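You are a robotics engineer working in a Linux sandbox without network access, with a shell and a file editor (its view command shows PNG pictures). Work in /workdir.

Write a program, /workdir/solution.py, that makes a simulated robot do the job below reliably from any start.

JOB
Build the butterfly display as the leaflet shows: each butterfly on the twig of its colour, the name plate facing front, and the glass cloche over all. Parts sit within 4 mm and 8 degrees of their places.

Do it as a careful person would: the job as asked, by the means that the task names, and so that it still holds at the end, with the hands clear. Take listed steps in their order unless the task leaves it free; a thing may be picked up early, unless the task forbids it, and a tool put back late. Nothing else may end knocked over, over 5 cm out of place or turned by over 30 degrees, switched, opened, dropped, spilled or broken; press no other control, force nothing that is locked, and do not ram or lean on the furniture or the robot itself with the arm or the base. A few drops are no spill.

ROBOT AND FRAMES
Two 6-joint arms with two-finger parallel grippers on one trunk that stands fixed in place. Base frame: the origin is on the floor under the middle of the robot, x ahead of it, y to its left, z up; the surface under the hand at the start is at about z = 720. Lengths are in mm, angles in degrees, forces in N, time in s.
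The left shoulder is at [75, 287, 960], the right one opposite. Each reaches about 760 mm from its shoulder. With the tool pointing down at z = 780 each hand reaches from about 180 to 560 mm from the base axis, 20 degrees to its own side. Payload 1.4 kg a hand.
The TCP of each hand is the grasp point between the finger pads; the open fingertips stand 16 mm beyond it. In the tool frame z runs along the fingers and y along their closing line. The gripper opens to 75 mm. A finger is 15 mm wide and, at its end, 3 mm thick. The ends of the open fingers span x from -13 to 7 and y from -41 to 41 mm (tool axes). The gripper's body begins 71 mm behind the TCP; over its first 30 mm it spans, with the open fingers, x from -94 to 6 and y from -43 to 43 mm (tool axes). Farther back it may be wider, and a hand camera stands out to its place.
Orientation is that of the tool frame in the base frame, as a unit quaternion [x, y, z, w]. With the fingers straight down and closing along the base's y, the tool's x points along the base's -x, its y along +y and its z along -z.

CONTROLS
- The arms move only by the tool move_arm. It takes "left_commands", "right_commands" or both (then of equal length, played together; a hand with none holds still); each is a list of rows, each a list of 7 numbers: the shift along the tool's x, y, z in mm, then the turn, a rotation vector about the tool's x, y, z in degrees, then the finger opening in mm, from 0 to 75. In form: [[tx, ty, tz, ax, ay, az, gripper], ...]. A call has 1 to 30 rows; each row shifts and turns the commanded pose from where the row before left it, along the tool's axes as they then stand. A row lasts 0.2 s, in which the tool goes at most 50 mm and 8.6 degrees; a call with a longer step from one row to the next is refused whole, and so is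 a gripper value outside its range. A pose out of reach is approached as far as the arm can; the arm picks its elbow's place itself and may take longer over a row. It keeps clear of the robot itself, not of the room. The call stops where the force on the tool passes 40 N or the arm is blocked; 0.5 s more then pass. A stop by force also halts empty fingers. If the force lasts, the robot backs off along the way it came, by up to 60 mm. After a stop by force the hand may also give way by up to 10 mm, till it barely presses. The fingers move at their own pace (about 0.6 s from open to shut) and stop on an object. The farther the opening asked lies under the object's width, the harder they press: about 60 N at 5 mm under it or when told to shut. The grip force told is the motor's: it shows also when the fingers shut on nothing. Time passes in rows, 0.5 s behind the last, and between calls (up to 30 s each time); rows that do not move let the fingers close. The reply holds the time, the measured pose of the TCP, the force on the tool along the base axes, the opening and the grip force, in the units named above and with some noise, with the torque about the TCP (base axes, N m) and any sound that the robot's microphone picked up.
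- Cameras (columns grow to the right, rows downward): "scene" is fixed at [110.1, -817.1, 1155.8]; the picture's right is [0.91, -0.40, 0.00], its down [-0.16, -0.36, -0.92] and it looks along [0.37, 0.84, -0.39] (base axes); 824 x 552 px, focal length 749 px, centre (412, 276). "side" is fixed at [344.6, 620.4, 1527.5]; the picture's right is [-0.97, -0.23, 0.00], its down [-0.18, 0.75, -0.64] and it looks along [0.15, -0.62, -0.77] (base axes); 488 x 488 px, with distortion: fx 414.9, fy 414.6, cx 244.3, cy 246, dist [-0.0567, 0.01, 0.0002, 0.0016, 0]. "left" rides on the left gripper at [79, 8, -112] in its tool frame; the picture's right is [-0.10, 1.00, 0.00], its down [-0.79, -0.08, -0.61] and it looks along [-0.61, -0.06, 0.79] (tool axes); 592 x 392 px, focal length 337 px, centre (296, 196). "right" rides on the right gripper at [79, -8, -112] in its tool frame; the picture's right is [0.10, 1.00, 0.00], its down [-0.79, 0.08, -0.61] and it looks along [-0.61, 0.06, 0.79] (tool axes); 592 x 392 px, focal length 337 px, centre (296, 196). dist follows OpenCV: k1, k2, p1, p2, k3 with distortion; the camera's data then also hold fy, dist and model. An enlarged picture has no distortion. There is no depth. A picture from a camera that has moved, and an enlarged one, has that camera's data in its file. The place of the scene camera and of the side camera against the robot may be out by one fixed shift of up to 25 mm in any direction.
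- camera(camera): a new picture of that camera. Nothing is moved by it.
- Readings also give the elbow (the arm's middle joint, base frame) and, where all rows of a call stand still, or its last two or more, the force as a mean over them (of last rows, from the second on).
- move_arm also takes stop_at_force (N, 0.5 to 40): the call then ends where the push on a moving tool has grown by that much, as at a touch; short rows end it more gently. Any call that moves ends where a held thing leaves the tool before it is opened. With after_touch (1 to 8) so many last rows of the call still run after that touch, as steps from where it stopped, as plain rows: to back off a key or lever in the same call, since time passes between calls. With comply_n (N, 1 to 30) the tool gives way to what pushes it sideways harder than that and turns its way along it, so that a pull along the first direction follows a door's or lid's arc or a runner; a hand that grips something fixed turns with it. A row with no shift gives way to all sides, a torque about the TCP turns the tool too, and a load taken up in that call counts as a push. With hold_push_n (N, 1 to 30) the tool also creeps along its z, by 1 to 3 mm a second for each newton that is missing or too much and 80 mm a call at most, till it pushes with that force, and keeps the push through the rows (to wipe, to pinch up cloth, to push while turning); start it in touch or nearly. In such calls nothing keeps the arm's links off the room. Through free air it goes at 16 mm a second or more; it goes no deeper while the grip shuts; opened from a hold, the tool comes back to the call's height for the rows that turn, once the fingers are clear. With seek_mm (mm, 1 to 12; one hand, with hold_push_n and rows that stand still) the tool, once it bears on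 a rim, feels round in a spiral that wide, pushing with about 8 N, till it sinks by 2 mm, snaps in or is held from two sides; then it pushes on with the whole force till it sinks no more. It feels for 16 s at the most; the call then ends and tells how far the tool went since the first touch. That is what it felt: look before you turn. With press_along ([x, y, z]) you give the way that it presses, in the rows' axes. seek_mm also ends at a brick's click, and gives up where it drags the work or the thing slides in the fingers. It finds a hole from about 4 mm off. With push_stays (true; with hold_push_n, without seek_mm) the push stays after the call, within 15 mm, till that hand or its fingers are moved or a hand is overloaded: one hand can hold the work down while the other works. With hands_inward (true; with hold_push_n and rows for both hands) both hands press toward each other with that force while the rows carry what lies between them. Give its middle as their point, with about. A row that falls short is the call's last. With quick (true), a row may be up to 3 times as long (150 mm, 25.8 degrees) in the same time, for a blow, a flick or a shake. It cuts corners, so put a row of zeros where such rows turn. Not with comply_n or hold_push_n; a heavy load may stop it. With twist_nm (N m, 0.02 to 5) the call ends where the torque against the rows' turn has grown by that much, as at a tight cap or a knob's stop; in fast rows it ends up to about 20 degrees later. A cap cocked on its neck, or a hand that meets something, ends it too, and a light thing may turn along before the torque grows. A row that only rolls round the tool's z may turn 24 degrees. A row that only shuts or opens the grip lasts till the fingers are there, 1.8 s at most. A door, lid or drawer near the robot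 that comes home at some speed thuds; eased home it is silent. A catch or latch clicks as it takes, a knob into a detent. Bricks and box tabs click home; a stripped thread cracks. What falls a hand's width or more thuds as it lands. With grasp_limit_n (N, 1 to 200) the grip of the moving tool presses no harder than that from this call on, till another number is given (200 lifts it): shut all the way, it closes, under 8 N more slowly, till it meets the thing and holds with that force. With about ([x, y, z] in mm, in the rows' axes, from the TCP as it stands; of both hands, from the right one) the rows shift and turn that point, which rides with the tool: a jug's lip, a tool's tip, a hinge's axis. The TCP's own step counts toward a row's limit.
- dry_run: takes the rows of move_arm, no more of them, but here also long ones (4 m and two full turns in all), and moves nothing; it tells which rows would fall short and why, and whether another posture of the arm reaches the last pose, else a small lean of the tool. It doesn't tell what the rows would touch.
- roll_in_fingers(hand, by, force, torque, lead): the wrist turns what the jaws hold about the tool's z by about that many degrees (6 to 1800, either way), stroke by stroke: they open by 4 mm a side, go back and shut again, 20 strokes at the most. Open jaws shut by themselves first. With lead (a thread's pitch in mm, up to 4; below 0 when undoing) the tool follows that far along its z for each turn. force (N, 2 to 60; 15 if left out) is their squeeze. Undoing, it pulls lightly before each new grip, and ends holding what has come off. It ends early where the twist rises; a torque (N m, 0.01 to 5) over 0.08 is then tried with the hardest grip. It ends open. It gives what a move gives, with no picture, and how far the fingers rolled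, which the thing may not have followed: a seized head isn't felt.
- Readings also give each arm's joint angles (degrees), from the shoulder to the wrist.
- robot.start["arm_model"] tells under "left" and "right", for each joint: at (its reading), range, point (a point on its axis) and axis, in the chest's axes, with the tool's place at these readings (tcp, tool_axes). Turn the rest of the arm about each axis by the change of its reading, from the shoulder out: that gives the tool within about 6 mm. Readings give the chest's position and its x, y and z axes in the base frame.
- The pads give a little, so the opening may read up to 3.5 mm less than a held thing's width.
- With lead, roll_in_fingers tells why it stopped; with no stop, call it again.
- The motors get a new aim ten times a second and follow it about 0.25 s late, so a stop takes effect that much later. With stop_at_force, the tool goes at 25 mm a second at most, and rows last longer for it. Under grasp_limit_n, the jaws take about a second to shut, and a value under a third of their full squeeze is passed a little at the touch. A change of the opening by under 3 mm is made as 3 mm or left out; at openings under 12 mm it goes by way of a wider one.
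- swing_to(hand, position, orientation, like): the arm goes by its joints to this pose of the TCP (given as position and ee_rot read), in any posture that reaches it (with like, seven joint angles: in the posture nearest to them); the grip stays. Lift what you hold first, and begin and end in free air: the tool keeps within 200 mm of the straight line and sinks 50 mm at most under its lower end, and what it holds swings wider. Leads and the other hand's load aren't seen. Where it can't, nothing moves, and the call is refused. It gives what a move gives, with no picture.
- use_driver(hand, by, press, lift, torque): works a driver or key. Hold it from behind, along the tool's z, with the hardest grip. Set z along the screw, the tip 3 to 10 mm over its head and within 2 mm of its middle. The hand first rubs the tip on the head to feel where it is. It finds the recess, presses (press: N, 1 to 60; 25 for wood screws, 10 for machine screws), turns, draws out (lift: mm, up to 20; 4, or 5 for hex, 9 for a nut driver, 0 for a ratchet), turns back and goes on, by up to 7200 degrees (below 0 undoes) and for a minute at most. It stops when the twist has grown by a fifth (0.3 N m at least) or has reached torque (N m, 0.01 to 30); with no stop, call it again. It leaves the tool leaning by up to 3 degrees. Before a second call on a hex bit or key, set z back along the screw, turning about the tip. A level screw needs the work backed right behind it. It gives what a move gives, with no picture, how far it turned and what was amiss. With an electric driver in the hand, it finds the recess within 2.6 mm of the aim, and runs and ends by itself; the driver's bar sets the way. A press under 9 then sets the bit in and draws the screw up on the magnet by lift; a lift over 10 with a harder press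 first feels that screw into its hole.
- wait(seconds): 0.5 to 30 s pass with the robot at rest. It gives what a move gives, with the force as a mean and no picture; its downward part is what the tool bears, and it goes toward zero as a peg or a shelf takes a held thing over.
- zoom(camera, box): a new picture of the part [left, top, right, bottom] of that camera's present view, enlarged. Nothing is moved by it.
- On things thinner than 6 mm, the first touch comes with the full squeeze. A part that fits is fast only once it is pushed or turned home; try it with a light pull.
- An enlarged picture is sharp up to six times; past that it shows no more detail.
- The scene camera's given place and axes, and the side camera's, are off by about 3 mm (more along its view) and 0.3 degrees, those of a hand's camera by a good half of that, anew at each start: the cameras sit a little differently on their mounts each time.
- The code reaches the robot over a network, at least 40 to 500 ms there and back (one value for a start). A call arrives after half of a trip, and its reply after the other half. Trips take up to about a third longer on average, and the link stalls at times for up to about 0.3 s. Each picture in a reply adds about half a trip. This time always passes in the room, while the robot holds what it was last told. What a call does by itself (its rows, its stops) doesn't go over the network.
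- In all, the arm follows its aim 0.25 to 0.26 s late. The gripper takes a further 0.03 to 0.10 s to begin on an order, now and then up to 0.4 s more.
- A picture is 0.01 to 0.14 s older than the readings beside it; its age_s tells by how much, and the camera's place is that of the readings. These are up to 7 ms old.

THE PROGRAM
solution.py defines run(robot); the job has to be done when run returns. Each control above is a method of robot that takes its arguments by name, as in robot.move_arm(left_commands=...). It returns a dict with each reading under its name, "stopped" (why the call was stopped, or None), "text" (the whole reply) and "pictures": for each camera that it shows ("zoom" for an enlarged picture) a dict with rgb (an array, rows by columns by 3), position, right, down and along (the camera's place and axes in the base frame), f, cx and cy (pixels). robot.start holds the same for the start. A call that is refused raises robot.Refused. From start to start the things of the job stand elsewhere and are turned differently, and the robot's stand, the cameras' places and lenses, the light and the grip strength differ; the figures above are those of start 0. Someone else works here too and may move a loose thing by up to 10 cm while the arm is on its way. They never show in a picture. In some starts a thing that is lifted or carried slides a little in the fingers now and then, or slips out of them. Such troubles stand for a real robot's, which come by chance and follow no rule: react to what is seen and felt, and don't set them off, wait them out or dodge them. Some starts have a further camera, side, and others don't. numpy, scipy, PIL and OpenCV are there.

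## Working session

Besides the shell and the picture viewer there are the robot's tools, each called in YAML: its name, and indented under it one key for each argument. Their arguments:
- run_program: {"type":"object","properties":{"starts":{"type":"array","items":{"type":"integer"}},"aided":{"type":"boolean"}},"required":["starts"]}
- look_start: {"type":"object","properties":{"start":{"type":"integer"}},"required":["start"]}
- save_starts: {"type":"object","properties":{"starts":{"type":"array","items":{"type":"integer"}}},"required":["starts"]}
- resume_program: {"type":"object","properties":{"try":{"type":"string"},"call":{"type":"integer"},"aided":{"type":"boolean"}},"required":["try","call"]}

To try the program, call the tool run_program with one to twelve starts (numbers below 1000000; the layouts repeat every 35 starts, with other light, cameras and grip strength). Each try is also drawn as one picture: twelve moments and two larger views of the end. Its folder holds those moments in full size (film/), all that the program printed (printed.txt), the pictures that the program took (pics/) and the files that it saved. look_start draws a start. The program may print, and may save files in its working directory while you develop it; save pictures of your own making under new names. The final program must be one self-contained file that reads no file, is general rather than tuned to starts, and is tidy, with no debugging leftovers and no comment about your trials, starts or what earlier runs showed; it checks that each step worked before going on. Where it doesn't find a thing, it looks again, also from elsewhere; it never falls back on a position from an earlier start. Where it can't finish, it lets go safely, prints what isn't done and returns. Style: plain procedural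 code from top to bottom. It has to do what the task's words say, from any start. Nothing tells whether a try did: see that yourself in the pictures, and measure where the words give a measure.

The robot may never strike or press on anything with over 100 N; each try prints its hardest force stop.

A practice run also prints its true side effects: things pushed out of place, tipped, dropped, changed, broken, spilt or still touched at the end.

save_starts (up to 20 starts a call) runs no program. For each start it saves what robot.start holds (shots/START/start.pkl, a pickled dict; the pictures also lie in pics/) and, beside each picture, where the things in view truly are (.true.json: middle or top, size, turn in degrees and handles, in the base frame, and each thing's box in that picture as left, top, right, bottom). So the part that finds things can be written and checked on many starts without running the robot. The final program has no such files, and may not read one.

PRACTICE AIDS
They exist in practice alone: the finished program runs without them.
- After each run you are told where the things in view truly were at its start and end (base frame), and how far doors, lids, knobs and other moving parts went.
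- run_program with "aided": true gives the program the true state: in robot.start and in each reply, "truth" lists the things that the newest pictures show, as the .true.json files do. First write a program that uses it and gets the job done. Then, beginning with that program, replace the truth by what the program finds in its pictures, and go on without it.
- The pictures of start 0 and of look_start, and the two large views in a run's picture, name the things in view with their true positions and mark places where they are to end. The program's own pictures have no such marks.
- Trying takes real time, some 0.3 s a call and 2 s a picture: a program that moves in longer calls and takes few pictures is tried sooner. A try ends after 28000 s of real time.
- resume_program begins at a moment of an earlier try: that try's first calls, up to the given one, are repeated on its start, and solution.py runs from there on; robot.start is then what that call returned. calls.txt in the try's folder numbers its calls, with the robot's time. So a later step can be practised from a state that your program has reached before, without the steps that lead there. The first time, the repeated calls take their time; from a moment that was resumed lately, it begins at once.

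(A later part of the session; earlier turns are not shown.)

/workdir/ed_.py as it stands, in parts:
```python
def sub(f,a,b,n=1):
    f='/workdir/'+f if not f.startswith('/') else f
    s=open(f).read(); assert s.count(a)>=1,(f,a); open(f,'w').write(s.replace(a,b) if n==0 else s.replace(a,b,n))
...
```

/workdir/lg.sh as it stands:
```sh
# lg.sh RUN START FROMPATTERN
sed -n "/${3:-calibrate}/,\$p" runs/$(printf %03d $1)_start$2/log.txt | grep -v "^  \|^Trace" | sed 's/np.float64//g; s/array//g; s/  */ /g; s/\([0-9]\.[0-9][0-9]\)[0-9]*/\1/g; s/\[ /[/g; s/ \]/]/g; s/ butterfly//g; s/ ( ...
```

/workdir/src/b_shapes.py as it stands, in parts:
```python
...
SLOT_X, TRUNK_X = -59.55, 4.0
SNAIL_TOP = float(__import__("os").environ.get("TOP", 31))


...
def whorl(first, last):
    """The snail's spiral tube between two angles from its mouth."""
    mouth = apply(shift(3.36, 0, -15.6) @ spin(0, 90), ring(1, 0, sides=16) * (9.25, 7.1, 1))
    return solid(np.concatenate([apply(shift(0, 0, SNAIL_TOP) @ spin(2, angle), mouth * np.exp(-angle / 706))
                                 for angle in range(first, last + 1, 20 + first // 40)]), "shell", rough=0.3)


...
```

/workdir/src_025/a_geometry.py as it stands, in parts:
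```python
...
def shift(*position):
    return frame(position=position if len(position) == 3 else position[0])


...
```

```bash
cd /workdir && cat src/h_handling.py src/z_main.py
```

```text
# ---------------------------------------------------------------- handling

HOVER, GENTLE_GRIP, FULL_GRIP, CLOCHE_MASS = 12.0, 40, 200, 0.54
HELD_DOUBTS = {"cloche": (3, 3, 3, 1.5, 1.5, 0.1), **dict.fromkeys(BUTTERFLIES, (2, 2, 2, 4, 4, 0.2))}
CLOCHE_STAGES = (185, 150, 104, 60, 24)


def check_hold(cell, arm):
    """Notices when the fingers have lost their part, and notes where that was."""
    if arm["holds"] and not max(arm["gripped"] - 5, 1.5) < arm["width"] < arm["gripped"] + 5:
        cell["hints"][arm["holds"]] = tool_of(arm)[:2, 3]
        arm.update(holds=None, load=0.0)
        raise Trouble("it is not in the fingers")


def back_off(cell, arm):
    """Opens the fingers a little and draws the hand back along them."""
    set_fingers(cell, arm, min(max(arm["width"], arm["gripped"]) + SPARE_OPENING - 2, OPEN))
    tool = tool_of(arm)
    for back, speed in ((14, 0.15), (BACK_OFF, 0.4)):
        nudge(cell, arm, tool @ shift(0, 0, -back), speed=speed)


def lift(cell, arm, height):
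    """Raises the held part straight up, slowly at first."""
    tool, done = tool_of(arm), 0
    while done < height:
        done = min(done + (40 if done else 16), height)
        nudge(cell, arm, shift(0, 0, done) @ tool, speed=0.3 if done > 16 else 0.15)
        check_hold(cell, arm)


def glance(cell, arm, name, pose):
    """A part's pose as one picture by the hand before it shows it; a rough outline does not tell its distance."""
    point, radius = focus_of(name, pose, 8)
    picture = photograph(cell, arm, point, radius)
    seen, rating = match(cell, [picture], name, pose, (2.5, 0.1) if name == "cloche" else (2, 0.5))
    if rating < 0.3:
        raise Trouble("it is no longer where it was")
    view = unit(point - picture["pose"][:3, 3]) * (name in ("snail", "fir cone"))
    return shift(view * (view @ (point - middle_of(name, seen)))) @ seen


def take(cell, name, move):
    """Grips a part as planned and lifts it, unless the last looks on the way show it seated."""
    arm, pose = cell["arms"][move["hand"]], cell["poses"][name]
    aim = inv(pose) @ move["start"]
    grip = aim @ move["tool"]
    arm.update(opening=min(move["width"] + SPARE_OPENING, OPEN), gripped=move["width"])
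    travel(cell, arm, motor_joints(arm, pose @ grip @ shift(0, 0, -BACK_OFF)))
    for back in (BACK_OFF, 20):
        settle(cell, arm, pose @ grip @ shift(0, 0, -back), 2.5)
        pose = glance(cell, arm, name, pose)
    cell["poses"][name] = pose
    if is_seated(cell, name):
        return nudge(cell, arm, pose @ grip @ shift(0, 0, -BACK_OFF))
    settle(cell, arm, pose @ grip @ shift(0, 0, -7), 1.5, 2)
    settle(cell, arm, pose @ grip, 1.0)
    held = inv(tool_of(arm)) @ pose @ aim
    set_fingers(cell, arm, 0.0, grasp_limit_n=GENTLE_GRIP)
    if not max(move["width"] - 4.5, 1.5) < arm["width"] < move["width"] + 4:
        back_off(cell, arm)
        raise Trouble("the fingers did not shut on it")
    if name in BUTTERFLIES:
        set_fingers(cell, arm, 0.0, grasp_limit_n=FULL_GRIP)
    arm.update(holds=name, held=held, drift=np.zeros(3), watched=np.zeros(3), gripped=arm["width"],
               load=CLOCHE_MASS * (name == "cloche"))
    cell["poses"].pop(name)
    lift(cell, arm, CLOCHE_LIFT if name == "cloche" else LIFT)


def watch(cell, arm, points, distances):
    """Brings the other hand's camera to a new side from which it sees these points.

    It looks along the fingers' closing line if it can, as their own camera looks across that.
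    """
    watcher, middle = other_arm(cell, arm), points.mean(axis=0)
    joints, eyes = viewpoints(watcher, middle, distances, (0, 12, 24, 34, 44, 54))
    blockers = standing_pieces(cell) + arm_pieces(arm, arm["joints"], arm["width"])
    blockers += placed_pieces(arm["holds"], held_pose(arm))
    blind, views = np.mean([hidden(point, eyes, blockers) for point in points], axis=0), unit(eyes - middle)
    if arm["holds"] == "cloche":
        slant = 60 * (unit(views[:, :2]) @ unit(arm["watched"][:2])) ** 2 + 60 * np.abs(views[:, 2] - 0.6)
    else:
        slant = 9 / (0.15 + (views @ tool_of(arm)[:3, 1]) ** 2) + 10 * views[:, 2]
        slant += 15 * (views @ arm["watched"] > 0.96)
    costs = (70 * blind + slant + norm(eyes - middle) / 25 + np.abs(joints - watcher["joints"]).max(axis=1) / 15
             + RANDOM.uniform(0, 3, len(eyes)))
    if not go_to_best(cell, watcher, joints, costs, 35) and arm["holds"] == "cloche":
        raise Trouble("the other hand finds no place to watch from")
    arm["watched"] = unit((tool_of(watcher) @ watcher["camera"])[:3, 3] - middle)


def watch_rim(cell, arm):
    watch(cell, arm, apply(held_pose(arm), ring(82, 0, sides=12)) * (1, 1, 0.7), (340, 400, 460))


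def pictures_of(cell, arm, seat):
    """Pictures of the held part and its seat: by its own hand's camera, then by the other's."""
    name, pose, watcher = arm["holds"], held_pose(arm), other_arm(cell, arm)
    if name != "cloche":
        point = (middle_of(name, pose) + seat[:3, 3]) / 2
        return [photograph(cell, each, point, SHAPES[name]["radius"] + 25) for each in (arm, watcher)]
    point, radius = (pose[:3, 3] + seat[:3, 3]) / 2, 75 + 0.4 * (pose[2, 3] - seat[2, 3])
    pictures = [photograph(cell, arm, *focus_of(name, pose, 8)), photograph(cell, watcher, point, radius)]
    watch_rim(cell, arm)
    return pictures + [photograph(cell, watcher, point, radius)]


def shares_found(fit):
    """For each picture of a fit, the share of the outline that was found; little outline counts as mostly found."""
    return (fit["found"] + 7) / (fit["sought"] + 10)


def fit_held(cell, pictures, name, start):
    """Fits a held part near a pose; the farther off a fit lies, the better its outline has to match."""
    doubt = np.array(HELD_DOUBTS.get(name, (2, 2, 2, 4, 4, 4)))
    blockers, top = standing_pieces(cell), apply(start, 1.4 * SHAPES[name]["middle"])
    view = unit(top - pictures[0]["pose"][:3, 3])

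    def merit(fit):
        change = inv(start) @ fit["pose"]
        return (fit["support"] + shares_found(fit).mean()) / 2 - 0.015 * np.sqrt(norm(change[:3, 3]) + tilt_of(change))

    def best_from(poses):
        return max((fit_edges(pictures, name, pose, doubt, blockers, slack=TIGHT) for pose in poses), key=merit)

    rocks = np.zeros((1, 6)) if name == "cloche" else np.r_[np.zeros((1, 6)), 4 * np.eye(6)[3:5], -4 * np.eye(6)[3:5]]
    best = best_from([*moved(start, rocks, top), search(pictures, name, [start], doubt, blockers)[0]])
    for widening in (2, 3, 4):
        if shares_found(best).min() < (0.4 if name == "cloche" else 0.6):
            depths = [shift(side * 3 * (widening - 1) * view) @ start for side in (-1, 1) if name != "cloche"]
            fit = best_from([search(pictures, name, [start], widening * doubt, blockers)[0], *depths])
            best = fit if merit(fit) > merit(best) + 0.05 else best
    return best


def observe(cell, arm, host, place):
    """The held part's pose against its host as the cameras see it, and how far the arm's readings are out."""
    name, read = arm["holds"], held_pose(arm)
    taken = pictures_of(cell, arm, cell["poses"][host] @ place)
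    pictures = registered(cell, taken, host, placed_pieces(name, read))
    if not pictures and host != "tray":
        raise HostMissing("the %s is not seen where it was" % host)
    if pictures and name != "cloche" and pictures[0]["adrift"]:
        raise Trouble("its own hand's camera does not make out the %s" % host)
    pictures = pictures or taken
    drift = apply(pictures[0]["pose"] @ inv(taken[0]["pose"]), read[:3, 3]) - read[:3, 3]
    for picture in pictures[1:]:
        picture["other_arm"] = [(piece, shift(drift) @ pose) for piece, pose in picture["other_arm"]]
    fit = fit_held(cell, pictures, name, shift(drift - arm["drift"]) @ read)
    if fit["support"] < 0.33 or (name != "cloche" and shares_found(fit).min() < 0.35):
        raise Trouble("it does not sit in the fingers as expected")
    return fit["pose"], drift


def measure(cell, arm, host, place):
    """Notes how the part is seen to sit in the fingers; gives the change in mm and degrees."""
    before = held_pose(arm)
    pose, arm["drift"] = observe(cell, arm, host, place)
    arm["held"] = inv(tool_of(arm)) @ pose
    change = inv(before) @ pose
    return norm(change[:3, 3]), tilt_of(change)


def over(cell, arm, host, place, height):
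    """The tool's pose that has the held part at a height over a place on a host."""
    return shift(0, 0, height) @ cell["poses"][host] @ place @ inv(arm["held"])


def line_up(cell, arm, host, place, entry):
    """Brings the held part just over a place on a host, as both cameras see it."""
    travel(cell, arm, motor_joints(arm, over(cell, arm, host, place, entry + HOVER + 8)))
    settle(cell, arm, over(cell, arm, host, place, entry + HOVER), 2.5, 2)
    rings = [ring(radius, entry + height, sides=5)
             for radius, height in ((5, 1), (5, HOVER / 2), (5, HOVER), (5, HOVER + 5), (8, HOVER + entry + 2))]
    watch(cell, arm, apply(cell["poses"][host] @ place, np.concatenate(rings)), (230, 280, 340, 420, 520))
    for index in range(5):
        distance, angle = measure(cell, arm, host, place)
        if angle > 10:
            raise Trouble("it has turned in the fingers")
        if index and distance < 1 and angle < 1.5:
            break
        settle(cell, arm, over(cell, arm, host, place, entry + 4.5), 1.2, 4)


def line_up_cloche(cell, arm, place):
    """Lowers the cloche over the display by stages, each after looks at its rim from two sides."""
    offset = held_pose(arm)[:3, 3] - (cell["poses"]["base"] @ place)[:3, 3]
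    height = offset[2] if norm(offset[:2]) < 20 else CLOCHE_STAGES[0]
    if norm(offset[:2]) >= 20:
        travel(cell, arm, motor_joints(arm, over(cell, arm, "base", place, height + 3)))
    watch_rim(cell, arm)
    for stage in [height] + [stage for stage in CLOCHE_STAGES if stage < height - 5]:
        for step in np.linspace(height, stage, int((height - stage) / 16) + 2)[1:]:
            settle(cell, arm, over(cell, arm, "base", place, step), 1.5, 3)
        for _ in range(4):
            if measure(cell, arm, "base", place)[0] < 2:
                break
            settle(cell, arm, over(cell, arm, "base", place, stage), 1.2, 4)
        height = stage


def sink(cell, arm, host, place, entry):
    """Lowers the held part into its seat, and sees at two depths that it is going in.

    Once it is in a branch, it takes that to the middle of its play.
    """
    def offset():
        return (inv(goal) @ held_pose(arm))[:3, 3]

    def aim(height, share):
        approach(cell, arm, goal @ shift(0, 0, height) @ inv(arm["held"]), share)
        check_hold(cell, arm)

    def is_seen_down_to(height):
        pose = observe(cell, arm, host, place)[0]
        seen = (inv(cell["poses"][host] @ place) @ pose)[:3, 3]
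        return norm(seen[:2]) < 5 and seen[2] < height

    goal = cell["poses"][host] @ place
    for _ in range(2):
        for index in range(10):
            if norm(offset()[:2]) < 0.45 + 0.07 * index and entry - 0.5 < offset()[2] < entry + 3.5:
                break
            aim(entry + 2, 0.75)
        hovering = arm["aim"]
        for share in (1.0, 0.7):
            if offset()[2] > entry - 4.5 and norm(offset()[:2]) < 3:
                aim(entry - 6, share)
        if offset()[2] < entry - 2:
            break
        drive(cell, arm, hovering, 0.15)
    if offset()[2] < entry - 2 and is_seen_down_to(entry - 2.8):
        middle = (true_seat(cell, host) if host in STANDS else cell["poses"][host]) @ place
        goal = frame(between(goal, middle, 0.6)[:3, :3], middle[:3, 3])
        for share in (1.0, 0.8, 0.8):
            if offset()[2] > 1.5 or (norm(offset()[:2]) > 1.5 and host in STANDS):
                aim(0.3, share)
        if is_seen_down_to(3.2):
            return
    drive(cell, arm, hovering, 0.15)
    raise Trouble("it does not go in")


def let_go(cell, arm, pose):
    """Eases the held part's weight off the arm and releases it; it then has this pose."""
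    if arm["load"]:
        arm["load"] = 0.0
        nudge(cell, arm, pose @ inv(arm["held"]), speed=0.1)
        settle(cell, arm, pose @ inv(arm["held"]), 2, 2)
    cell["poses"][arm["holds"]] = pose
    arm["holds"] = None
    back_off(cell, arm)


def lay(cell, arm, pose):
    """Lays the held part on the tray at this pose, if there is a way there."""
    tool = pose @ inv(arm["held"])
    if not try_travel(cell, arm, motor_joints(arm, shift(0, 0, 25) @ tool)):
        return False
    settle(cell, arm, shift(0, 0, 10) @ tool, 2, 2)
    settle(cell, arm, tool, 1.5, 2)
    let_go(cell, arm, held_pose(arm))
    return True


def put(cell, arm, move):
    """Takes the held part to the end of a planned move and lets go of it there."""
    name = arm["holds"]
    host, entry = SEATS[name][0] if move["final"] else "tray", SEATS[name][2]
    place = inv(cell["poses"][host]) @ move["end"]
    if not move["final"] and height_over_floor(name, move["end"]) < 1:
        if not lay(cell, arm, move["end"]):
            raise Trouble("there is no clear way to where it can be gripped anew")
        return
    if name == "cloche":
        line_up_cloche(cell, arm, place)
    else:
        line_up(cell, arm, host, place, entry)
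    sink(cell, arm, host, place, entry)
    let_go(cell, arm, cell["poses"][host] @ place)


def set_down(cell, arm):
    """Lays the held part on a free place of the tray as it is held, and lets go."""
    name, cloud = arm["holds"], obstacles(cell, arm)
    for spot in free_spots(cloud, 0):
        for yaw, pitch in itertools.product((0, 40, -40), (0, 20, 35)):
            tool = shift(spot) @ pointing(yaw, pitch)
            tool = shift(0, 0, max(-height_over_floor(name, tool @ arm["held"]), TRAY + 22)) @ tool
            if joint_room(rough_joints(arm, tool)) > 3 and gap_at(arm, tool, arm["width"], cloud) > 3:
                if lay(cell, arm, tool @ arm["held"]):
                    return
    raise Trouble("there is no place to set it down")


def is_seated(cell, name):
    """Whether a part is in its seat; one that has been tried often, or has passed before, gets more leeway."""
    error = inv(seat_of(cell, name)) @ cell["poses"][name]
    tilt, yaw, offset = tilt_of(error), abs(turn_of(error)[2]), apply(error, PIVOT) - PIVOT
    if name == "cloche":
        return norm(offset[:2]) < 5 and offset[2] < 3.2 and tilt < 2
    straight = name not in BUTTERFLIES or yaw < min(5 + cell["tries"][name] / 2, 7.5) + 2 * (name in cell["done"])
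    return norm(offset[:2]) < 4 and offset[2] < 3 and tilt < 10 and straight and (name in ROUND or yaw < 20)


def seen_seated(cell, pictures, name):
    """Whether these pictures show a part in its seat."""
    pictures = registered(cell, pictures, SEATS[name][0]) or pictures
    doubt = (2.5, 0.1) if name == "cloche" else (1.5, 3)
    pose, rating = match(cell, pictures, name, cell["poses"][name], doubt, (0.5, 0.08))
    if rating > 0.4:
        cell["poses"][name] = pose
    return rating > 0.4 and is_seated(cell, name)


def recover(cell, arm, move, trouble, attempt):
    """Lifts a part that did not go in; if its host is missing, makes way and looks for the base."""
    name, missing = arm["holds"], isinstance(trouble, HostMissing)
    if norm(held_pose(arm)[:2, 3] - move["end"][:2, 3]) < 25:
        height = CLOCHE_LIFT if name == "cloche" and (missing or attempt > 3) else 30
        lift(cell, arm, move["end"][2, 3] + height - held_pose(arm)[2, 3])
    if missing:
        if name != "cloche":
            try_travel(cell, arm, REST)
        seek_base(cell)


def install(cell, name):
    """Moves a part once, into its seat or toward it; tells whether it is then seen seated."""
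    locate(cell, name)
    if is_seated(cell, name):
        return True
    move = plan(cell, name)
    arm = cell["arms"][move["hand"]]
    try:
        take(cell, name, move)
    except Trouble:
        check_hold(cell, arm)
        if not arm["holds"]:
            raise
    if not arm["holds"]:
        return True
    for attempt in range(7):
        try:
            move = plan(cell, name, regrip=attempt > 4) if attempt else move
            put(cell, arm, move)
            break
        except Trouble as trouble:
            check_hold(cell, arm)
            if not arm["holds"]:
                raise
            print("%s: %s; trying again" % (name, trouble))
            recover(cell, arm, move, trouble, attempt)
    else:
        set_down(cell, arm)
        return False
    if not move["final"]:
        return False
    lookers = [arm] if name == "cloche" else cell["arms"].values()
    return seen_seated(cell, [photograph(cell, each, *focus_of(name, move["end"], 25)) for each in lookers], name)


# --------------------------------------------------------------------- job

STEPS = (("fir cone", "snail", "toadstool", "name plate"),
         ("lower branch",),
         ("blue butterfly", "white butterfly", "green butterfly", "orange butterfly"),
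         ("upper branch",),
         ("pink butterfly", "yellow butterfly", "purple butterfly", "teal butterfly", "red butterfly"),
         ("cloche",))
TRIES = 12


def prepare(cell):
    """Finds the base, learns each arm's errors from it and looks where the parts are."""
    for arm in cell["arms"].values():
        follow(cell, arm, [arm["joints"], REST])
    for _ in range(3):
        find_base(cell)
        if all(calibrate(cell, cell["arms"][hand]) for hand in HANDS[::-1]):
            return take_stock(cell)
    raise Trouble("the hand cameras do not see the base well")


def review(cell):
    """Looks over the display from both sides; small parts that are not seen seated are no longer done."""
    pictures, middle = [], apply(cell["poses"]["base"], (0, 0, 55))
    for arm in cell["arms"].values():
        pictures += look_at(cell, arm, middle, 110, 2, (280, 340, 400))
    follow_base(cell, pictures)
    cell["done"] = [name for name in cell["done"] if name in STANDS or seen_seated(cell, pictures, name)]


def complete(cell, names):
    """Works on these parts until all are seated; a stubborn one waits while the others go in."""
    tries = cell["tries"]
    while any(name not in cell["done"] for name in names):
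        name = min((name for name in names if name not in cell["done"]), key=lambda name: tries[name] // 4)
        if tries[name] >= TRIES:
            raise Trouble("the %s would not go into its place" % name)
        tries[name] += 1
        try:
            if install(cell, name):
                cell["done"].append(name)
                if name in STANDS:
                    seat = seat_of(cell, name)
                    cell["poses"][name] = seat @ spin(2, turn_of(inv(seat) @ cell["poses"][name])[2])
        except Trouble as trouble:
            print("%s: %s" % (name, trouble))
            if holder_of(cell, name):
                raise


def run(robot):
    cell = dict(robot=robot, poses={}, hints={}, done=[], tries=dict.fromkeys(SEATS, 0),
                arms={hand: new_arm(robot.start, hand) for hand in HANDS})
    due = []
    try:
        prepare(cell)
        for step in STEPS:
            due += step
            complete(cell, due)
            if len(step) > 1:
                review(cell)
                complete(cell, due)
    except (Trouble, robot.Refused) as trouble:
        print("Stopped: %s." % trouble)
    for arm in cell["arms"].values():
        try:
            if arm["holds"]:
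                set_down(cell, arm)
            stand_back(cell, arm)
        except (Trouble, robot.Refused) as trouble:
            print("The %s hand is not clear: %s." % (arm["hand"], trouble))
    missing = [name for step in STEPS for name in step if name not in cell["done"]]
    print("Not done: %s." % ", ".join(missing) if missing else "The display is complete.")
```

```bash
cd /workdir; cat ed_.py; cat build.py; cat dev_tail.py dev_extra.py; cat devlib.py; cat orn.py; cat dry.py; cat lg2.sh; ls runs | tail -30
```

```text
def sub(f,a,b,n=1):
    f='/workdir/'+f if not f.startswith('/') else f
    s=open(f).read(); assert s.count(a)>=1,(f,a); open(f,'w').write(s.replace(a,b) if n==0 else s.replace(a,b,n))
A,B,C,D,E_,F,G,H,Z=['src/'+x+'.py' for x in 'a_geometry b_shapes c_vision d_motion e_looking f_finding g_planning h_handling z_main'.split()]
def func(f,name,text):
    import re
    f='/workdir/'+f; s=open(f).read(); a=s.index('def '+name+'('); m=re.search(r'\n\n\n(?=\S)',s[a:]); b=a+m.start() if m else len(s.rstrip('\n'))
    open(f,'w').write(s[:a]+text.strip('\n')+s[b:])
# build.py [final] [resume RUN START CALL]
import glob,sys,base64
s=''.join(open(f).read() for f in sorted(glob.glob('/workdir/src/*.py')))
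if 'final' not in sys.argv:
    extra=open('/workdir/dev_extra.py').read()
    if 'resume' in sys.argv:
        r,st,c=map(int,sys.argv[sys.argv.index('resume')+1:][:3])
        f=glob.glob(f'/workdir/runs/{r:03d}_start{st}*/cp{c:04d}.pkl')[0]
        extra+=f'\nimport base64\ndef prepare(cell):\n    cell.update(_pk.loads(base64.b64decode({base64.b64encode(open(f,"rb").read())!r}))); _D["calls"]={c}; _D["cell"]=cell\n    for a in cell["arms"].values(): a.setdefault("gripped",0); a.setdefault("lead",np.zeros(2)); a.setdefault("drift",np.zeros(3)); a.setdefault("aim",joints_for(a["hand"],a["command"])); a.setdefault("friction",np.zeros(6)); a.setdefault("watched",np.zeros(3))\n'
        extra+='def new_arm(*a): return None\n'
    s+=open('/workdir/dev_tail.py').read().replace('exec(open("/workdir/dev_extra.py").read())',extra)
open('/workdir/solution.py','w').write(s); print(len(s.split('\n')),'lines')


# ======================================================= development logging
import pickle as _pk, time as _tm, traceback as _tb, os as _os
np.set_printoptions(precision=2, suppress=True, linewidth=200)
_D = dict(n=0, calls=0, t0=_tm.time(), time=0, cell=None)
_LOG = open("log.txt", "w", buffering=1)
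import builtins as _bi
def log(*a): _bi.print("[%d %.0fs]" % (_D["calls"], _D["time"]), *a, file=_LOG)
def _show(pose): return np.r_[pose[:3, 3], turn_of(pose)]
class _Proxy:
    def __init__(s, r): s.r = r; s.start = r.start; s.Refused = r.Refused
    def __getattr__(s, name):
        def f(**k):
            r = getattr(s.r, name)(**k); _D["calls"] += 1; _D["reply"] = r; _D["time"] = r.get("time", _D["time"])
            if name == "move_arm":
                h = "left" if "left_commands" in k else "right"
                _D.setdefault("moves", []).append((_D["calls"], h, k, {a: b for a, b in r.items() if a != "pictures"}, _D["cell"]["arms"][h]["command"].copy()))
                odd = [l for l in r["text"].split("\n") if ":" not in l or any(w in l.lower() for w in ("reach", "short", "sound", "heard", "thud", "click", "seek", "felt"))]
                if r["stopped"] or odd: log("   !", h, r["stopped"], odd)
            return r
        return f
_PIECES = {id(p): i for i, p in enumerate([*FINGERS[-1], *FINGERS[1], *PALM, *ARM_PIECES.values()])}
_photograph = photograph
def photograph(cell, arm, point, radius):
    p = _photograph(cell, arm, point, radius); p["n"] = _D["calls"]; shot = _D["reply"]["pictures"]["zoom"]
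    cv2.imwrite("p%04d.png" % p["n"], shot["rgb"][:, :, ::-1])
    _pk.dump(dict(shot={a: b for a, b in shot.items() if a != "rgb"}, pose=p["pose"], hand=arm["hand"], point=point, radius=radius, arms=cell["arms"], poses=cell["poses"],
                  blockers=[(_PIECES[id(a)], p["pose"] @ b) for a, b in p["fingers"]] + [(_PIECES[id(a)], b) for a, b in p["other_arm"]]), open("p%04d.pkl" % p["n"], "wb"))
    return p
def _trace(name, fmt):
    g = globals().get(name)
    if g is None: return
    def f(*a, **k):
        t = _tm.time()
        try: r = g(*a, **k)
        except Trouble as e: log(name, "TROUBLE", e); raise
        try: log(name, fmt(r, *a, **k), "(%.1fs)" % (_tm.time() - t))
        except Exception as e: log(name, "fmt error", repr(e))
        return r
    globals()[name] = f
def _record(pictures, name, pose):
    _D.setdefault("fits", []).append((_D["calls"], [p.get("n") for p in pictures], [dict(name=name, pose=pose)], [p["pose"] for p in pictures]))
    return "#%d %s" % (len(_D["fits"]) - 1, [p.get("n") for p in pictures])
_fit_edges = fit_edges
def fit_edges(pictures, name, *a, **k):
    r = _fit_edges(pictures, name, *a, **k); _D["last"] = (_D.get("last", []) + [r])[-2:]; return r
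def _match_text(r, cell, pictures, name, pose, doubt, slack=None):
    f = [f for f in _D["last"] if np.allclose(f["pose"], r[0])][0]
    return "%s %s %s d%s r%.2f s%.2f" % (_record(f["pictures"], name, r[0]), name, _show(r[0]).round(1), np.r_[r[0][:3, 3] - pose[:3, 3], turn_of(r[0] @ inv(pose))].round(1), r[1], f["support"])
def _reg_text(r, cell, pictures, host, blockers=()):
    if r is None: return "%s %s NONE" % (_record(pictures, host, cell["poses"][host]), host)
    c = cell["poses"][host][:3, 3]
    return "%s %s s%.2f tilt %.1f yaw %.1f %s" % (_record(r, host, cell["poses"][host]), host, _D["last"][-1]["support"], tilt_of(cell["poses"][host]), turn_of(cell["poses"][host])[2], " ".join(str((apply(a["pose"] @ inv(b["pose"]), c) - c).round(1)) for a, b in zip(r, pictures)))
_match = match
_trace("match", _match_text)
_trace("registered", _reg_text)
_trace("fit_held", lambda r, cell, pictures, name, start: "%s s%.2f d%s" % (_record(r["pictures"], name, r["pose"]).split(" [")[0], r["support"], _show(inv(start) @ r["pose"]).round(1)))
_trace("observe", lambda r, cell, arm, host, place: "off %s drift %s" % (_show(inv(cell["poses"][host] @ place) @ r[0]).round(1), r[1].round(1)))
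_trace("follow_base", lambda r, cell, pictures: "%s fit %s s%.2f" % (_show(cell["poses"]["base"]).round(1), _show(_D["last"][-1]["pose"]).round(1), _D["last"][-1]["support"]))
_guesses, _loud = guesses, match
def guesses(cell, pictures, name):
    global match
    match = _match
    try: g = _guesses(cell, pictures, name)
    finally: match = _loud
    log("guesses", name, np.array([x[1] for x in g]), (middle_of(name, g[0][0]).round(), "tilt %.0f" % tilt_of(g[0][0])) if g else None); return g
def _grip_text(T):
    y = heading(T[:, 1]) - 90; d = spin(2, -y) @ T
    return "%s y%.0f p%.0f" % ((T @ [0, 0, 14, 1])[:3].round().astype(int), wrap(y), np.degrees(np.arctan2(d[0, 2], -d[2, 2])))
_trace("plan", lambda m, cell, name, regrip=False: "%s merit %.0f %s %s %s" % (name, m["merit"] + 20, m["hand"], _grip_text(m["tool"]), "" if m["final"] else "STOP %s" % _show(m["end"]).round()))
_trace("take", lambda r, cell, name, move: "width %.1f" % cell["arms"][move["hand"]]["width"])
_trace("sink", lambda r, cell, arm, host, place, entry: "%s" % (held_pose(arm)[:3, 3] - (cell["poses"][host] @ place)[:3, 3]).round(1))
_trace("is_seated", lambda r, cell, name: "%s %s %s" % (name, r, _show(inv(seat_of(cell, name)) @ cell["poses"][name]).round(1)))
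for _n in ("put", "locate", "set_down", "review"): _trace(_n, lambda r, *a, **k: "")
_install = install
def install(cell, name):
    _pk.dump({k: v for k, v in cell.items() if k != "robot"}, open("cp%04d.pkl" % _D["calls"], "wb")); log("=====", name)
    return _install(cell, name)
_print = _bi.print
def print(*a, **k):
    if "file" not in k: log("PRINT", *a)
    _print(*a, **k)
_trace("calibrate", lambda r, cell, arm: (r, arm["hand"], arm["offsets"], arm["lead"], _show(arm["mount"]), _show(inv(arm["lens"]) @ arm["camera"])))
_new_arm = new_arm
_send = send
def send(cell, *a, **k):
    _D["cell"] = cell
    return _send(cell, *a, **k)
exec(open("/workdir/dev_extra.py").read())
_run = run
def run(robot):
    try: _run(_Proxy(robot))
    except SystemExit: pass
    except Exception: log(_tb.format_exc()); print(_tb.format_exc().strip().split("\n")[-1])
    finally:
        _pk.dump({k: _D.get(k) for k in ("fits", "moves")}, open("log.pkl", "wb"))
        print("calls", _D["calls"], "robot time %.0f" % _D["time"], "real %.0f" % (_tm.time() - _D["t0"]), "cpu %.0f" % _tm.process_time(), "rss", __import__("resource").getrusage(0).ru_maxrss // 1024)
def print(*a, **k): log("PRINT", *a)
_install2 = install
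def install(cell, name):
    if _D["calls"] > 1400 or cell["tries"][name] > 5: log("ABORT"); _print("abort at", name); raise SystemExit
    return _install2(cell, name)
# development helpers on top of the production modules
import glob,pickle,time,sys,os
sys.path.insert(0,'/workdir')
for f in sorted(glob.glob('/workdir/src/*.py')): exec(compile(open(f).read(),f,'exec'))
from mont import mont
np.set_printoptions(precision=2,suppress=True,linewidth=170)
def draw(picture,bodies,blockers=(),scale=1,cam=None,crop=None):
    p=dict(picture); p['pose']=picture['pose'] if cam is None else cam
    I=np.clip(np.maximum(np.exp(p['log'])-.04,0)[:,:,::-1]**.75*255,0,255).astype('u1'); I=cv2.resize(I,None,fx=scale,fy=scale,interpolation=cv2.INTER_CUBIC)
    for b in bodies:
        oth=[x for o in bodies if o is not b for x in placed_pieces(o['name'],o['pose'])]
        X=outline(p,b['name'],b['pose'],oth+list(blockers))[0]
        for u in (project(p,apply(b['pose'],X))+.5)*scale-.5: cv2.circle(I,tuple((u*4).astype(int)),4,(255,255,0),-1,cv2.LINE_AA,2)
    return I
def old(run):
    import meas
    out={}
    for n,p in meas.loadc(run).items():
        if p['cam'] not in HANDS: continue
        w=p['last'][p['cam']+'_width']
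        out[n]=lambda p=p,w=w:picture_from(dict(p,rgb=meas.img(p)),p['T'],np.ones(3),[(a,p['tool'][p['cam']]@b) for a,b in hand_pieces(w)[:8]])
    return out
def show(pose): return np.r_[pose[:3,3],turn_of(pose)]
_ALL=[*FINGERS[-1],*FINGERS[1],*PALM,*ARM_PIECES.values()]
def rundir(r): return glob.glob(f'/workdir/runs/{r:03d}_*')[0] if isinstance(r,int) else f'/workdir/runs/{r[0]:03d}_start{r[1]}'
def numbers(r): return sorted(int(f[-8:-4]) for f in glob.glob(rundir(r)+'/p[0-9]*.pkl'))
def meta(r,n):
    m=pickle.load(open(f'{rundir(r)}/p{n:04d}.pkl','rb'))
    for a in m['arms'].values(): a.setdefault('lead',np.zeros(2))
    return m
def pic(r,n,balance=None):
    m=meta(r,n); rgb=cv2.imread(f'{rundir(r)}/p{n:04d}.png')[:,:,::-1]
    p=picture_from(dict(m['shot'],rgb=rgb),m['pose'],m['point'],m['arms'][m['hand']]['balance'] if balance is None else balance,[(_ALL[i],inv(m['pose'])@b) for i,b in m['blockers'][:8]],[(_ALL[i],b) for i,b in m['blockers'][8:]]); p.update(n=n,hand=m['hand']); return p
def true_base(s):
    import json
    b=[x for x in json.load(open(glob.glob(f'/workdir/shots/{s}/pics/*scene.true.json')[0]))['things'] if 'base' in x['name']][0]
    return shift(*b['centre'][:2],765)@spin(2,b['yaw']+90)
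# replays first inspect of each ornament; lists best right / best wrong hypothesis
exec(open('/workdir/devlib.py').read())
import re,layouts
_ro=rating_of; ALL=[]
def rating_of(name,fit,blockers):
    r=_ro(name,fit,blockers); ALL.append((fit,r)); return r
for a in sys.argv[1:]:
    r=tuple(map(int,a.split('/'))); L=open(rundir(r)+'/log.txt').read().split('\n'); T=layouts.table(r[1]%35)[1]
    for name in RINGS:
      if os.environ.get('N','') not in name: continue
      taken=False
      for i,l in enumerate(L):
        if l.endswith('===== '+name) and not taken:
            nxt=[x for x in L[i+1:i+60]]; k=next((j for j,x in enumerate(nxt) if '=====' in x),59); taken=any(' take width' in x or 'did not shut' in x for x in nxt[:k])
            m=re.search(r'match #\d+ \[(.*?)\]',L[i+1])
            if not m: continue
            ns=list(map(int,m[1].split(','))); M=meta(r,ns[-1]); cp=pickle.load(open(rundir(r)+'/cp%04d.pkl'%int(l[1:].split()[0]),'rb'))
            cell=dict(M,done=cp['done'],hints={}); P=[pic(r,n) for n in ns]; look_at=lambda *a,**k:P; ALL.clear()
            p,y,t=T[name+' shell'*(name=='snail')]; ok=inspect(cell,name,cp['poses'][name]); q=cell['poses'].get(name,np.eye(4))
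            if len(ALL)<3: guesses(cell,P,name)
            good=lambda f:abs(tilt_of(f['pose'])-t)<22
            def d(g):
                if not g: return '-'
                f,x=max(g,key=lambda z:z[1]*plausibility(name,z[0]['pose'])); return 'r%.2f s%.2f peg%.2f t%.0f h%.0f'%(x*plausibility(name,f['pose']),f['support'],f['piece_shares'][-1],tilt_of(f['pose']),height_over_floor(name,f['pose']))
            print(a,ns[-1],name[:4],'dy%.0f'%wrap(heading(q[:,0])+90-y),'T',t,'->',ok,'%.0f'%tilt_of(q),(middle_of(name,q)-p).round(),'| right',d([z for z in ALL if good(z[0])]),'| wrong',d([z for z in ALL if not good(z[0])]),flush=True)
# offline flow test: kinematic fake robot, stubbed vision.  dry.py cellfile...
exec(open("/workdir/devlib.py").read())
import traceback
G=globals()
class Fake:
    class Refused(Exception): pass
    def __init__(s,cell): s.cell=cell; s.cmd={h:a['command'].copy() for h,a in cell['arms'].items()}; s.read={h:links(h,a['joints'])[-1] for h,a in cell['arms'].items()}; s.w={h:75. for h in HANDS}; s.calls=0; s.rows=0; s.pics=0; s.worst=[]
    def move_arm(s,left_commands=None,right_commands=None,**k):
        h='left' if left_commands else 'right'; rows=left_commands or right_commands; s.calls+=1; s.rows+=len(rows); arm=s.cell['arms'][h]
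        assert len(rows)<=30
        for r in rows:
            assert norm(np.array(r[:3]))<=50 and norm(np.array(r[3:6]))<=8.6 and 0<=r[6]<=75,r
            s.cmd[h]=s.cmd[h]@twist(np.array(r[:6])); s.w[h]=r[6] if r[6]>0 else arm['gripped']-(0 if arm['holds'] else 1)
        j=joints_for(h,s.cmd[h]); assert joint_room(j)>-4,j
        out=dict(stopped=None,text='')
        s.read[h]=links(h,j-arm['friction']+give(arm,j))[-1]
        for x in HANDS: out.update({x+'_position':s.read[x][:3,3],x+'_ee_rot':Rotation.from_matrix(s.read[x][:3,:3]).as_quat(),x+'_width':s.w[x]})
        return out
def photograph(cell,arm,point,radius):
    cell['robot'].pics+=1
    return dict(pose=tool_of(arm)@arm['camera'],other_arm=[],adrift=False)
def match(cell,pictures,name,pose,doubt,slack=None): return pose,0.8
def registered(cell,pictures,host,blockers=()): return pictures
def fit_held(cell,pictures,name,start): return dict(pose=start,support=.8,found=np.array([80.,80]),sought=np.array([90.,90]))
def follow_base(cell,pictures): pass
def guesses(cell,pictures,name): return []
def desc(T):
    y=heading(T[:,1])-90; d=spin(2,-y)@T
    return '%s y%.0f p%.0f'%((T@[0,0,12,1])[:3].round().astype(int),wrap(y),np.degrees(np.arctan2(d[0,2],-d[2,2])))
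_plan=plan
def plan(cell,name,regrip=False):
    t=time.time(); m=_plan(cell,name,regrip)
    OUT.append('%s %.0f%s %s'%(name[:4],m['merit']+20,m['hand'][0],desc(m['tool']).split('] ')[1])+('' if m['final'] else ' ->STOP%s t%.0f'%(middle_of(name,m['end']).round(),tilt_of(m['end'])))+(' %.0fs'%(time.time()-t) if time.time()-t>3 else '')); return m
def print(*a): OUT.append('<<'+' '.join(map(str,a))+'>>')
OUT=[]
import builtins
def load(f):
    cell=pickle.load(open(f,'rb')); cell.update(hints={},tries=dict.fromkeys(SEATS,0)); cell.setdefault('done',[])
    for a in cell['arms'].values(): a.setdefault('gripped',0); a.setdefault('lead',np.zeros(2)); a.setdefault('command',links(a['hand'],a['joints'])[-1]); a.setdefault('drift',np.zeros(3)); a.setdefault('aim',a['joints']); a.setdefault('friction',np.zeros(6)); a.setdefault('watched',np.zeros(3))
    cell['robot']=Fake(cell); return cell
def go(cell,steps=STEPS):
    due=[]; t=time.time(); OUT.clear()
    try:
        for step in steps:
            due+=step; complete(cell,due)
            if len(step)>1: review(cell)
        for a in cell['arms'].values(): stand_back(cell,a)
    except Trouble as e: print('STOP',e)
    except Exception: print(traceback.format_exc()[-700:])
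    r=cell['robot']; return '%.0fs calls %d rows %d pics %d: '%(time.time()-t,r.calls,r.rows,r.pics)+' | '.join(OUT)
if __name__=='__main__':
    for f in sys.argv[1:]:
        if '/' in f and not f.endswith('pkl'): r,s=map(int,f.split('/')); f=sorted(glob.glob(rundir((r,s))+'/cp*.pkl'))[0]
        elif not f.endswith('pkl'): f=f'v/cell{f}.pkl'
        builtins.print(f[-24:],go(load(f)),flush=True)
# lg2.sh RUN START FROMCALL TOCALL : terse log without match lines (M=1 keeps them)
W=${W:-150} ./lg.sh $1 $2 | sed 's/^\[\([0-9]*\) [0-9]*s\]/\1/' | awk -v a=$3 -v b=$4 '$1>=a && $1<=b' | grep -v "locate $\|locate$\|put $\|put$\|put TROUBLE\|sink TROUBLE\|observe TROUBLE\|take TROUBLE" | { if [ -z "$M" ]; then grep -v " match #" | sed 's/registered \(#[0-9]*\) \[[^]]*\] \(.* yaw [-0-9.]*\).*/\1 \2/; s/ drift.*//; s/observe //'; else cat; fi; }
016_start0
016_start7
016_start9
017_start0
017_start15
017_start18
017_start2
017_start7
017_start9
018_start7
019_start7
020_start0
020_start15
020_start18
020_start2
020_start7
021_start0
021_start13
021_start18
021_start3
021_start7
022_start0
023_start0
024_start0
025_start11
025_start14
025_start21
025_start22
025_start24
025_start4
```

```bash
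cd /workdir && export OMP_NUM_THREADS=1 && python3 - <<'E'
from ed_ import *
sub(B,'SNAIL_TOP = float(__import__("os").environ.get("TOP", 31))\n','')
sub(B,'shift(0, 0, SNAIL_TOP)','shift(0, 0, 31.6)')
E
(N=snail python3 orn.py 25/4 25/22 25/11 > /tmp/o1 2>&1 &  N=snail python3 orn.py 25/14 25/21 25/24 21/3 > /tmp/o2 2>&1; wait); cat /tmp/o1 /tmp/o2
```

```text
25/4 120 snai dy-1 T 90 -> True 91 [-1.  1.  2.] | right r0.69 s0.82 peg0.89 t91 h1 | wrong r0.48 s0.59 peg0.30 t27 h7
25/22 124 snai dy-5 T 90 -> True 91 [-1.  1.  3.] | right r0.78 s0.83 peg0.92 t91 h2 | wrong -
25/22 137 snai dy83 T 90 -> True 100 [2. 7. 8.] | right r0.71 s0.63 peg0.32 t100 h7 | wrong r0.66 s0.59 peg0.30 t10 h-2
25/22 149 snai dy126 T 90 -> True 80 [3. 7. 8.] | right r0.64 s0.55 peg0.25 t80 h7 | wrong r0.61 s0.61 peg0.28 t4 h-6
25/11 122 snai dy2 T 0 -> True 0 [1. 5. 3.] | right r0.78 s0.78 peg0.18 t12 h12 | wrong -
25/14 129 snai dy-1 T 0 -> True 0 [ 1. -0.  1.] | right r0.84 s0.87 peg0.38 t2 h1 | wrong -
25/21 136 snai dy3 T 90 -> True 88 [-3.  1.  3.] | right r0.83 s0.87 peg0.92 t88 h2 | wrong -
25/24 106 snai dy0 T 0 -> True 0 [-1.  0.  1.] | right r0.87 s0.93 peg0.83 t1 h1 | wrong -
21/3 133 snai dy31 T 0 -> True 0 [ 0. -0. -3.] | right r0.73 s0.73 peg0.30 t10 h-3 | wrong r0.66 s0.55 peg0.27 t100 h2
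21/3 168 snai dy26 T 0 -> True 59 [105.  -2.  -3.] | right - | wrong r0.67 s0.82 peg0.92 t59 h1
21/3 174 snai dy16 T 0 -> True 69 [105.  -3.  -4.] | right - | wrong r0.74 s0.76 peg0.75 t69 h0
21/3 272 snai dy11 T 0 -> True 68 [109.  -4.  -7.] | right - | wrong r0.71 s0.71 peg0.50 t68 h-3
```

```bash
cd /workdir && W=190 ./lg2.sh 25 22 90 260 | cut -c1-170 | head -90
```

```text
90 take width 19.4
96 #4 base s0.97 tilt 0.0 yaw 0.0
96 fit_held #5 s0.77 d[-0. -0.7 -0.4 0.5 0.5 -1.2]
96 off [-2.1 -0.5 19. 0.8 0.4 -1.4]
100 #6 base s0.97 tilt 0.0 yaw 0.0
100 fit_held #7 s0.76 d[-0.3 -0.1 0. 0.3 -1.3 -0.]
100 off [1.5 0.5 12.7 0.4 -0.8 0.1]
109 #8 base s0.92 tilt 0.0 yaw 0.0
109 fit_held #9 s0.75 d[-0. -0.4 0.8 -2.6 1.3 0.6]
109 off [0.4 -0.9 5.9 -2.8 0.7 0.9]
113 #10 base s0.96 tilt 0.0 yaw 0.0
113 fit_held #11 s0.74 d[0.6 0.9 -0.1 0.3 -0.5 -0.2]
113 off [0.9 0.1 -0.9 0.3 -0.8 -0.5]
113 sink [-0.1 -1.2 -1.1]
118 #12 base s0.95 tilt 0.0 yaw 0.0
118 is_seated fir cone True [0.7 0.1 -0.8 1.5 -0.8 3.2]
118 ===== snail
124 guesses snail [0.77 0.65 0.62 0.57 0.55] (([-197., 304., -32.]), 'tilt 12')
124 is_seated snail False [-163.2 304. -38.5 0. -0. 57.5]
124 plan snail merit -2 right [1 2 17] y50 p30
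130 PRINT snail: it is no longer where it was
130 ===== snail
137 guesses snail [0.65 0.63 0.58 0.56 0.54] (([-197., 302., -27.]), 'tilt 86')
137 is_seated snail False [-163.1 304.1 -42.1 0. -0. 63.]
137 plan snail merit -2 right [2 1 17] y40 p30
142 PRINT snail: it is no longer where it was
142 ===== snail
149 guesses snail [0.73 0.69 0.65 0.65 0.54] (([-200., 303., -36.]), 'tilt 79')
149 is_seated snail False [-181.1 302.3 -30.1 -9.6 78.5 -5.5]
149 plan snail merit -16 left [2 1 19] y20 p60
153 is_seated snail False [-180.3 303.4 -29.9 -9.3 78.5 -5.7]
158 take width 21.2
163 #23 base s0.96 tilt 0.0 yaw 0.0
163 fit_held #24 s0.63 d[-0.9 0.1 0.1 0.3 3.2 -0.6]
163 off [-1. 0.9 19.2 0.5 3.6 -0.3]
167 #25 base s0.83 tilt 0.0 yaw 0.0
167 fit_held #26 s0.59 d[0. -0.4 0.3 -0.7 -0.4 -0.2]
167 off [0.1 -1.1 13.1 -0.7 -0.4 -0.4]
176 PRINT snail: it does not go in; trying again
178 plan snail merit -1 left [2 1 20] y21 p63
183 #27 base s0.93 tilt 0.0 yaw 0.0
183 fit_held #28 s0.71 d[-2.2 -0.7 -0.3 -1.1 5.5 1.2]
183 off [-2.2 -0.8 21.4 -1.4 5.7 1.]
188 #29 base s0.90 tilt 0.0 yaw 0.0
188 fit_held #30 s0.75 d[-0.9 -0.7 -0. -2.2 0.9 -0.8]
188 off [-0.6 -0.9 12.2 -2.4 1.1 -0.6]
192 #31 base s0.88 tilt 0.0 yaw 0.0
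192 fit_held #32 s0.77 d[-0.4 0. 0.7 0.8 2.8 0.]
192 off [-0.8 0.8 13.5 1.3 2.7 -0.1]
196 #33 base s0.88 tilt 0.0 yaw 0.0
196 PRINT snail: its own hand's camera does not make out the base; trying again
198 plan TROUBLE no grip reaches both the part and its seat
198 PRINT snail: no grip reaches both the part and its seat; trying again
199 plan TROUBLE no grip reaches both the part and its seat
199 PRINT snail: no grip reaches both the part and its seat; trying again
200 plan TROUBLE no grip reaches both the part and its seat
200 PRINT snail: no grip reaches both the part and its seat; trying again
201 plan TROUBLE no grip reaches both the part and its seat
201 PRINT snail: no grip reaches both the part and its seat; trying again
201 plan TROUBLE no grip reaches both the part and its seat
201 PRINT snail: no grip reaches both the part and its seat; trying again
208 set_down
208 ===== snail
215 guesses snail [0.68 0.57 0.33 0.31 0.22] (([-144., 96., -28.]), 'tilt 78')
215 is_seated snail False [-97.7 87.3 -22.9 -92.3 13.5 101.1]
215 plan snail merit -12 right [2 1 19] y20 p60
219 PRINT snail: it is no longer where it was
219 ===== toadstool
226 is_seated toadstool False [-5.1 199.8 -29.6 0. -0. 83.5]
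226 plan toadstool merit 1 left [1 0 30] y-170 p-20
231 is_seated toadstool False [-6.4 199.2 -30.8 0.2 -0.1 83.7]
238 take width 23.8
243 #39 base s0.95 tilt 0.0 yaw 0.0
243 fit_held #40 s0.46 d[0.1 -2. -0.7 -2.5 -4.7 5.]
243 off [-0.2 -2.6 20.5 -2.4 -4.7 5.]
249 #41 base s0.96 tilt 0.0 yaw 0.0
249 fit_held #42 s0.69 d[-1.2 -0.5 6.7 -1.4 4.9 -0.1]
249 off [-2.1 -1.2 18.9 -1.6 5. -0.1]
254 #43 base s0.96 tilt 0.0 yaw 0.0
254 fit_held #44 s0.73 d[-0.1 0.7 0.2 1.5 0.1 -1.5]
254 off [0.2 2. 13.7 1.7 0.3 -1.4]
260 #45 base s0.96 tilt 0.0 yaw 0.0
260 fit_held #46 s0.79 d[-0.4 -1.2 -0.2 -1.3 -0. -0.5]
260 off [-0.7 -1.3 13.8 -1.5 -0.1 -0.7]
```

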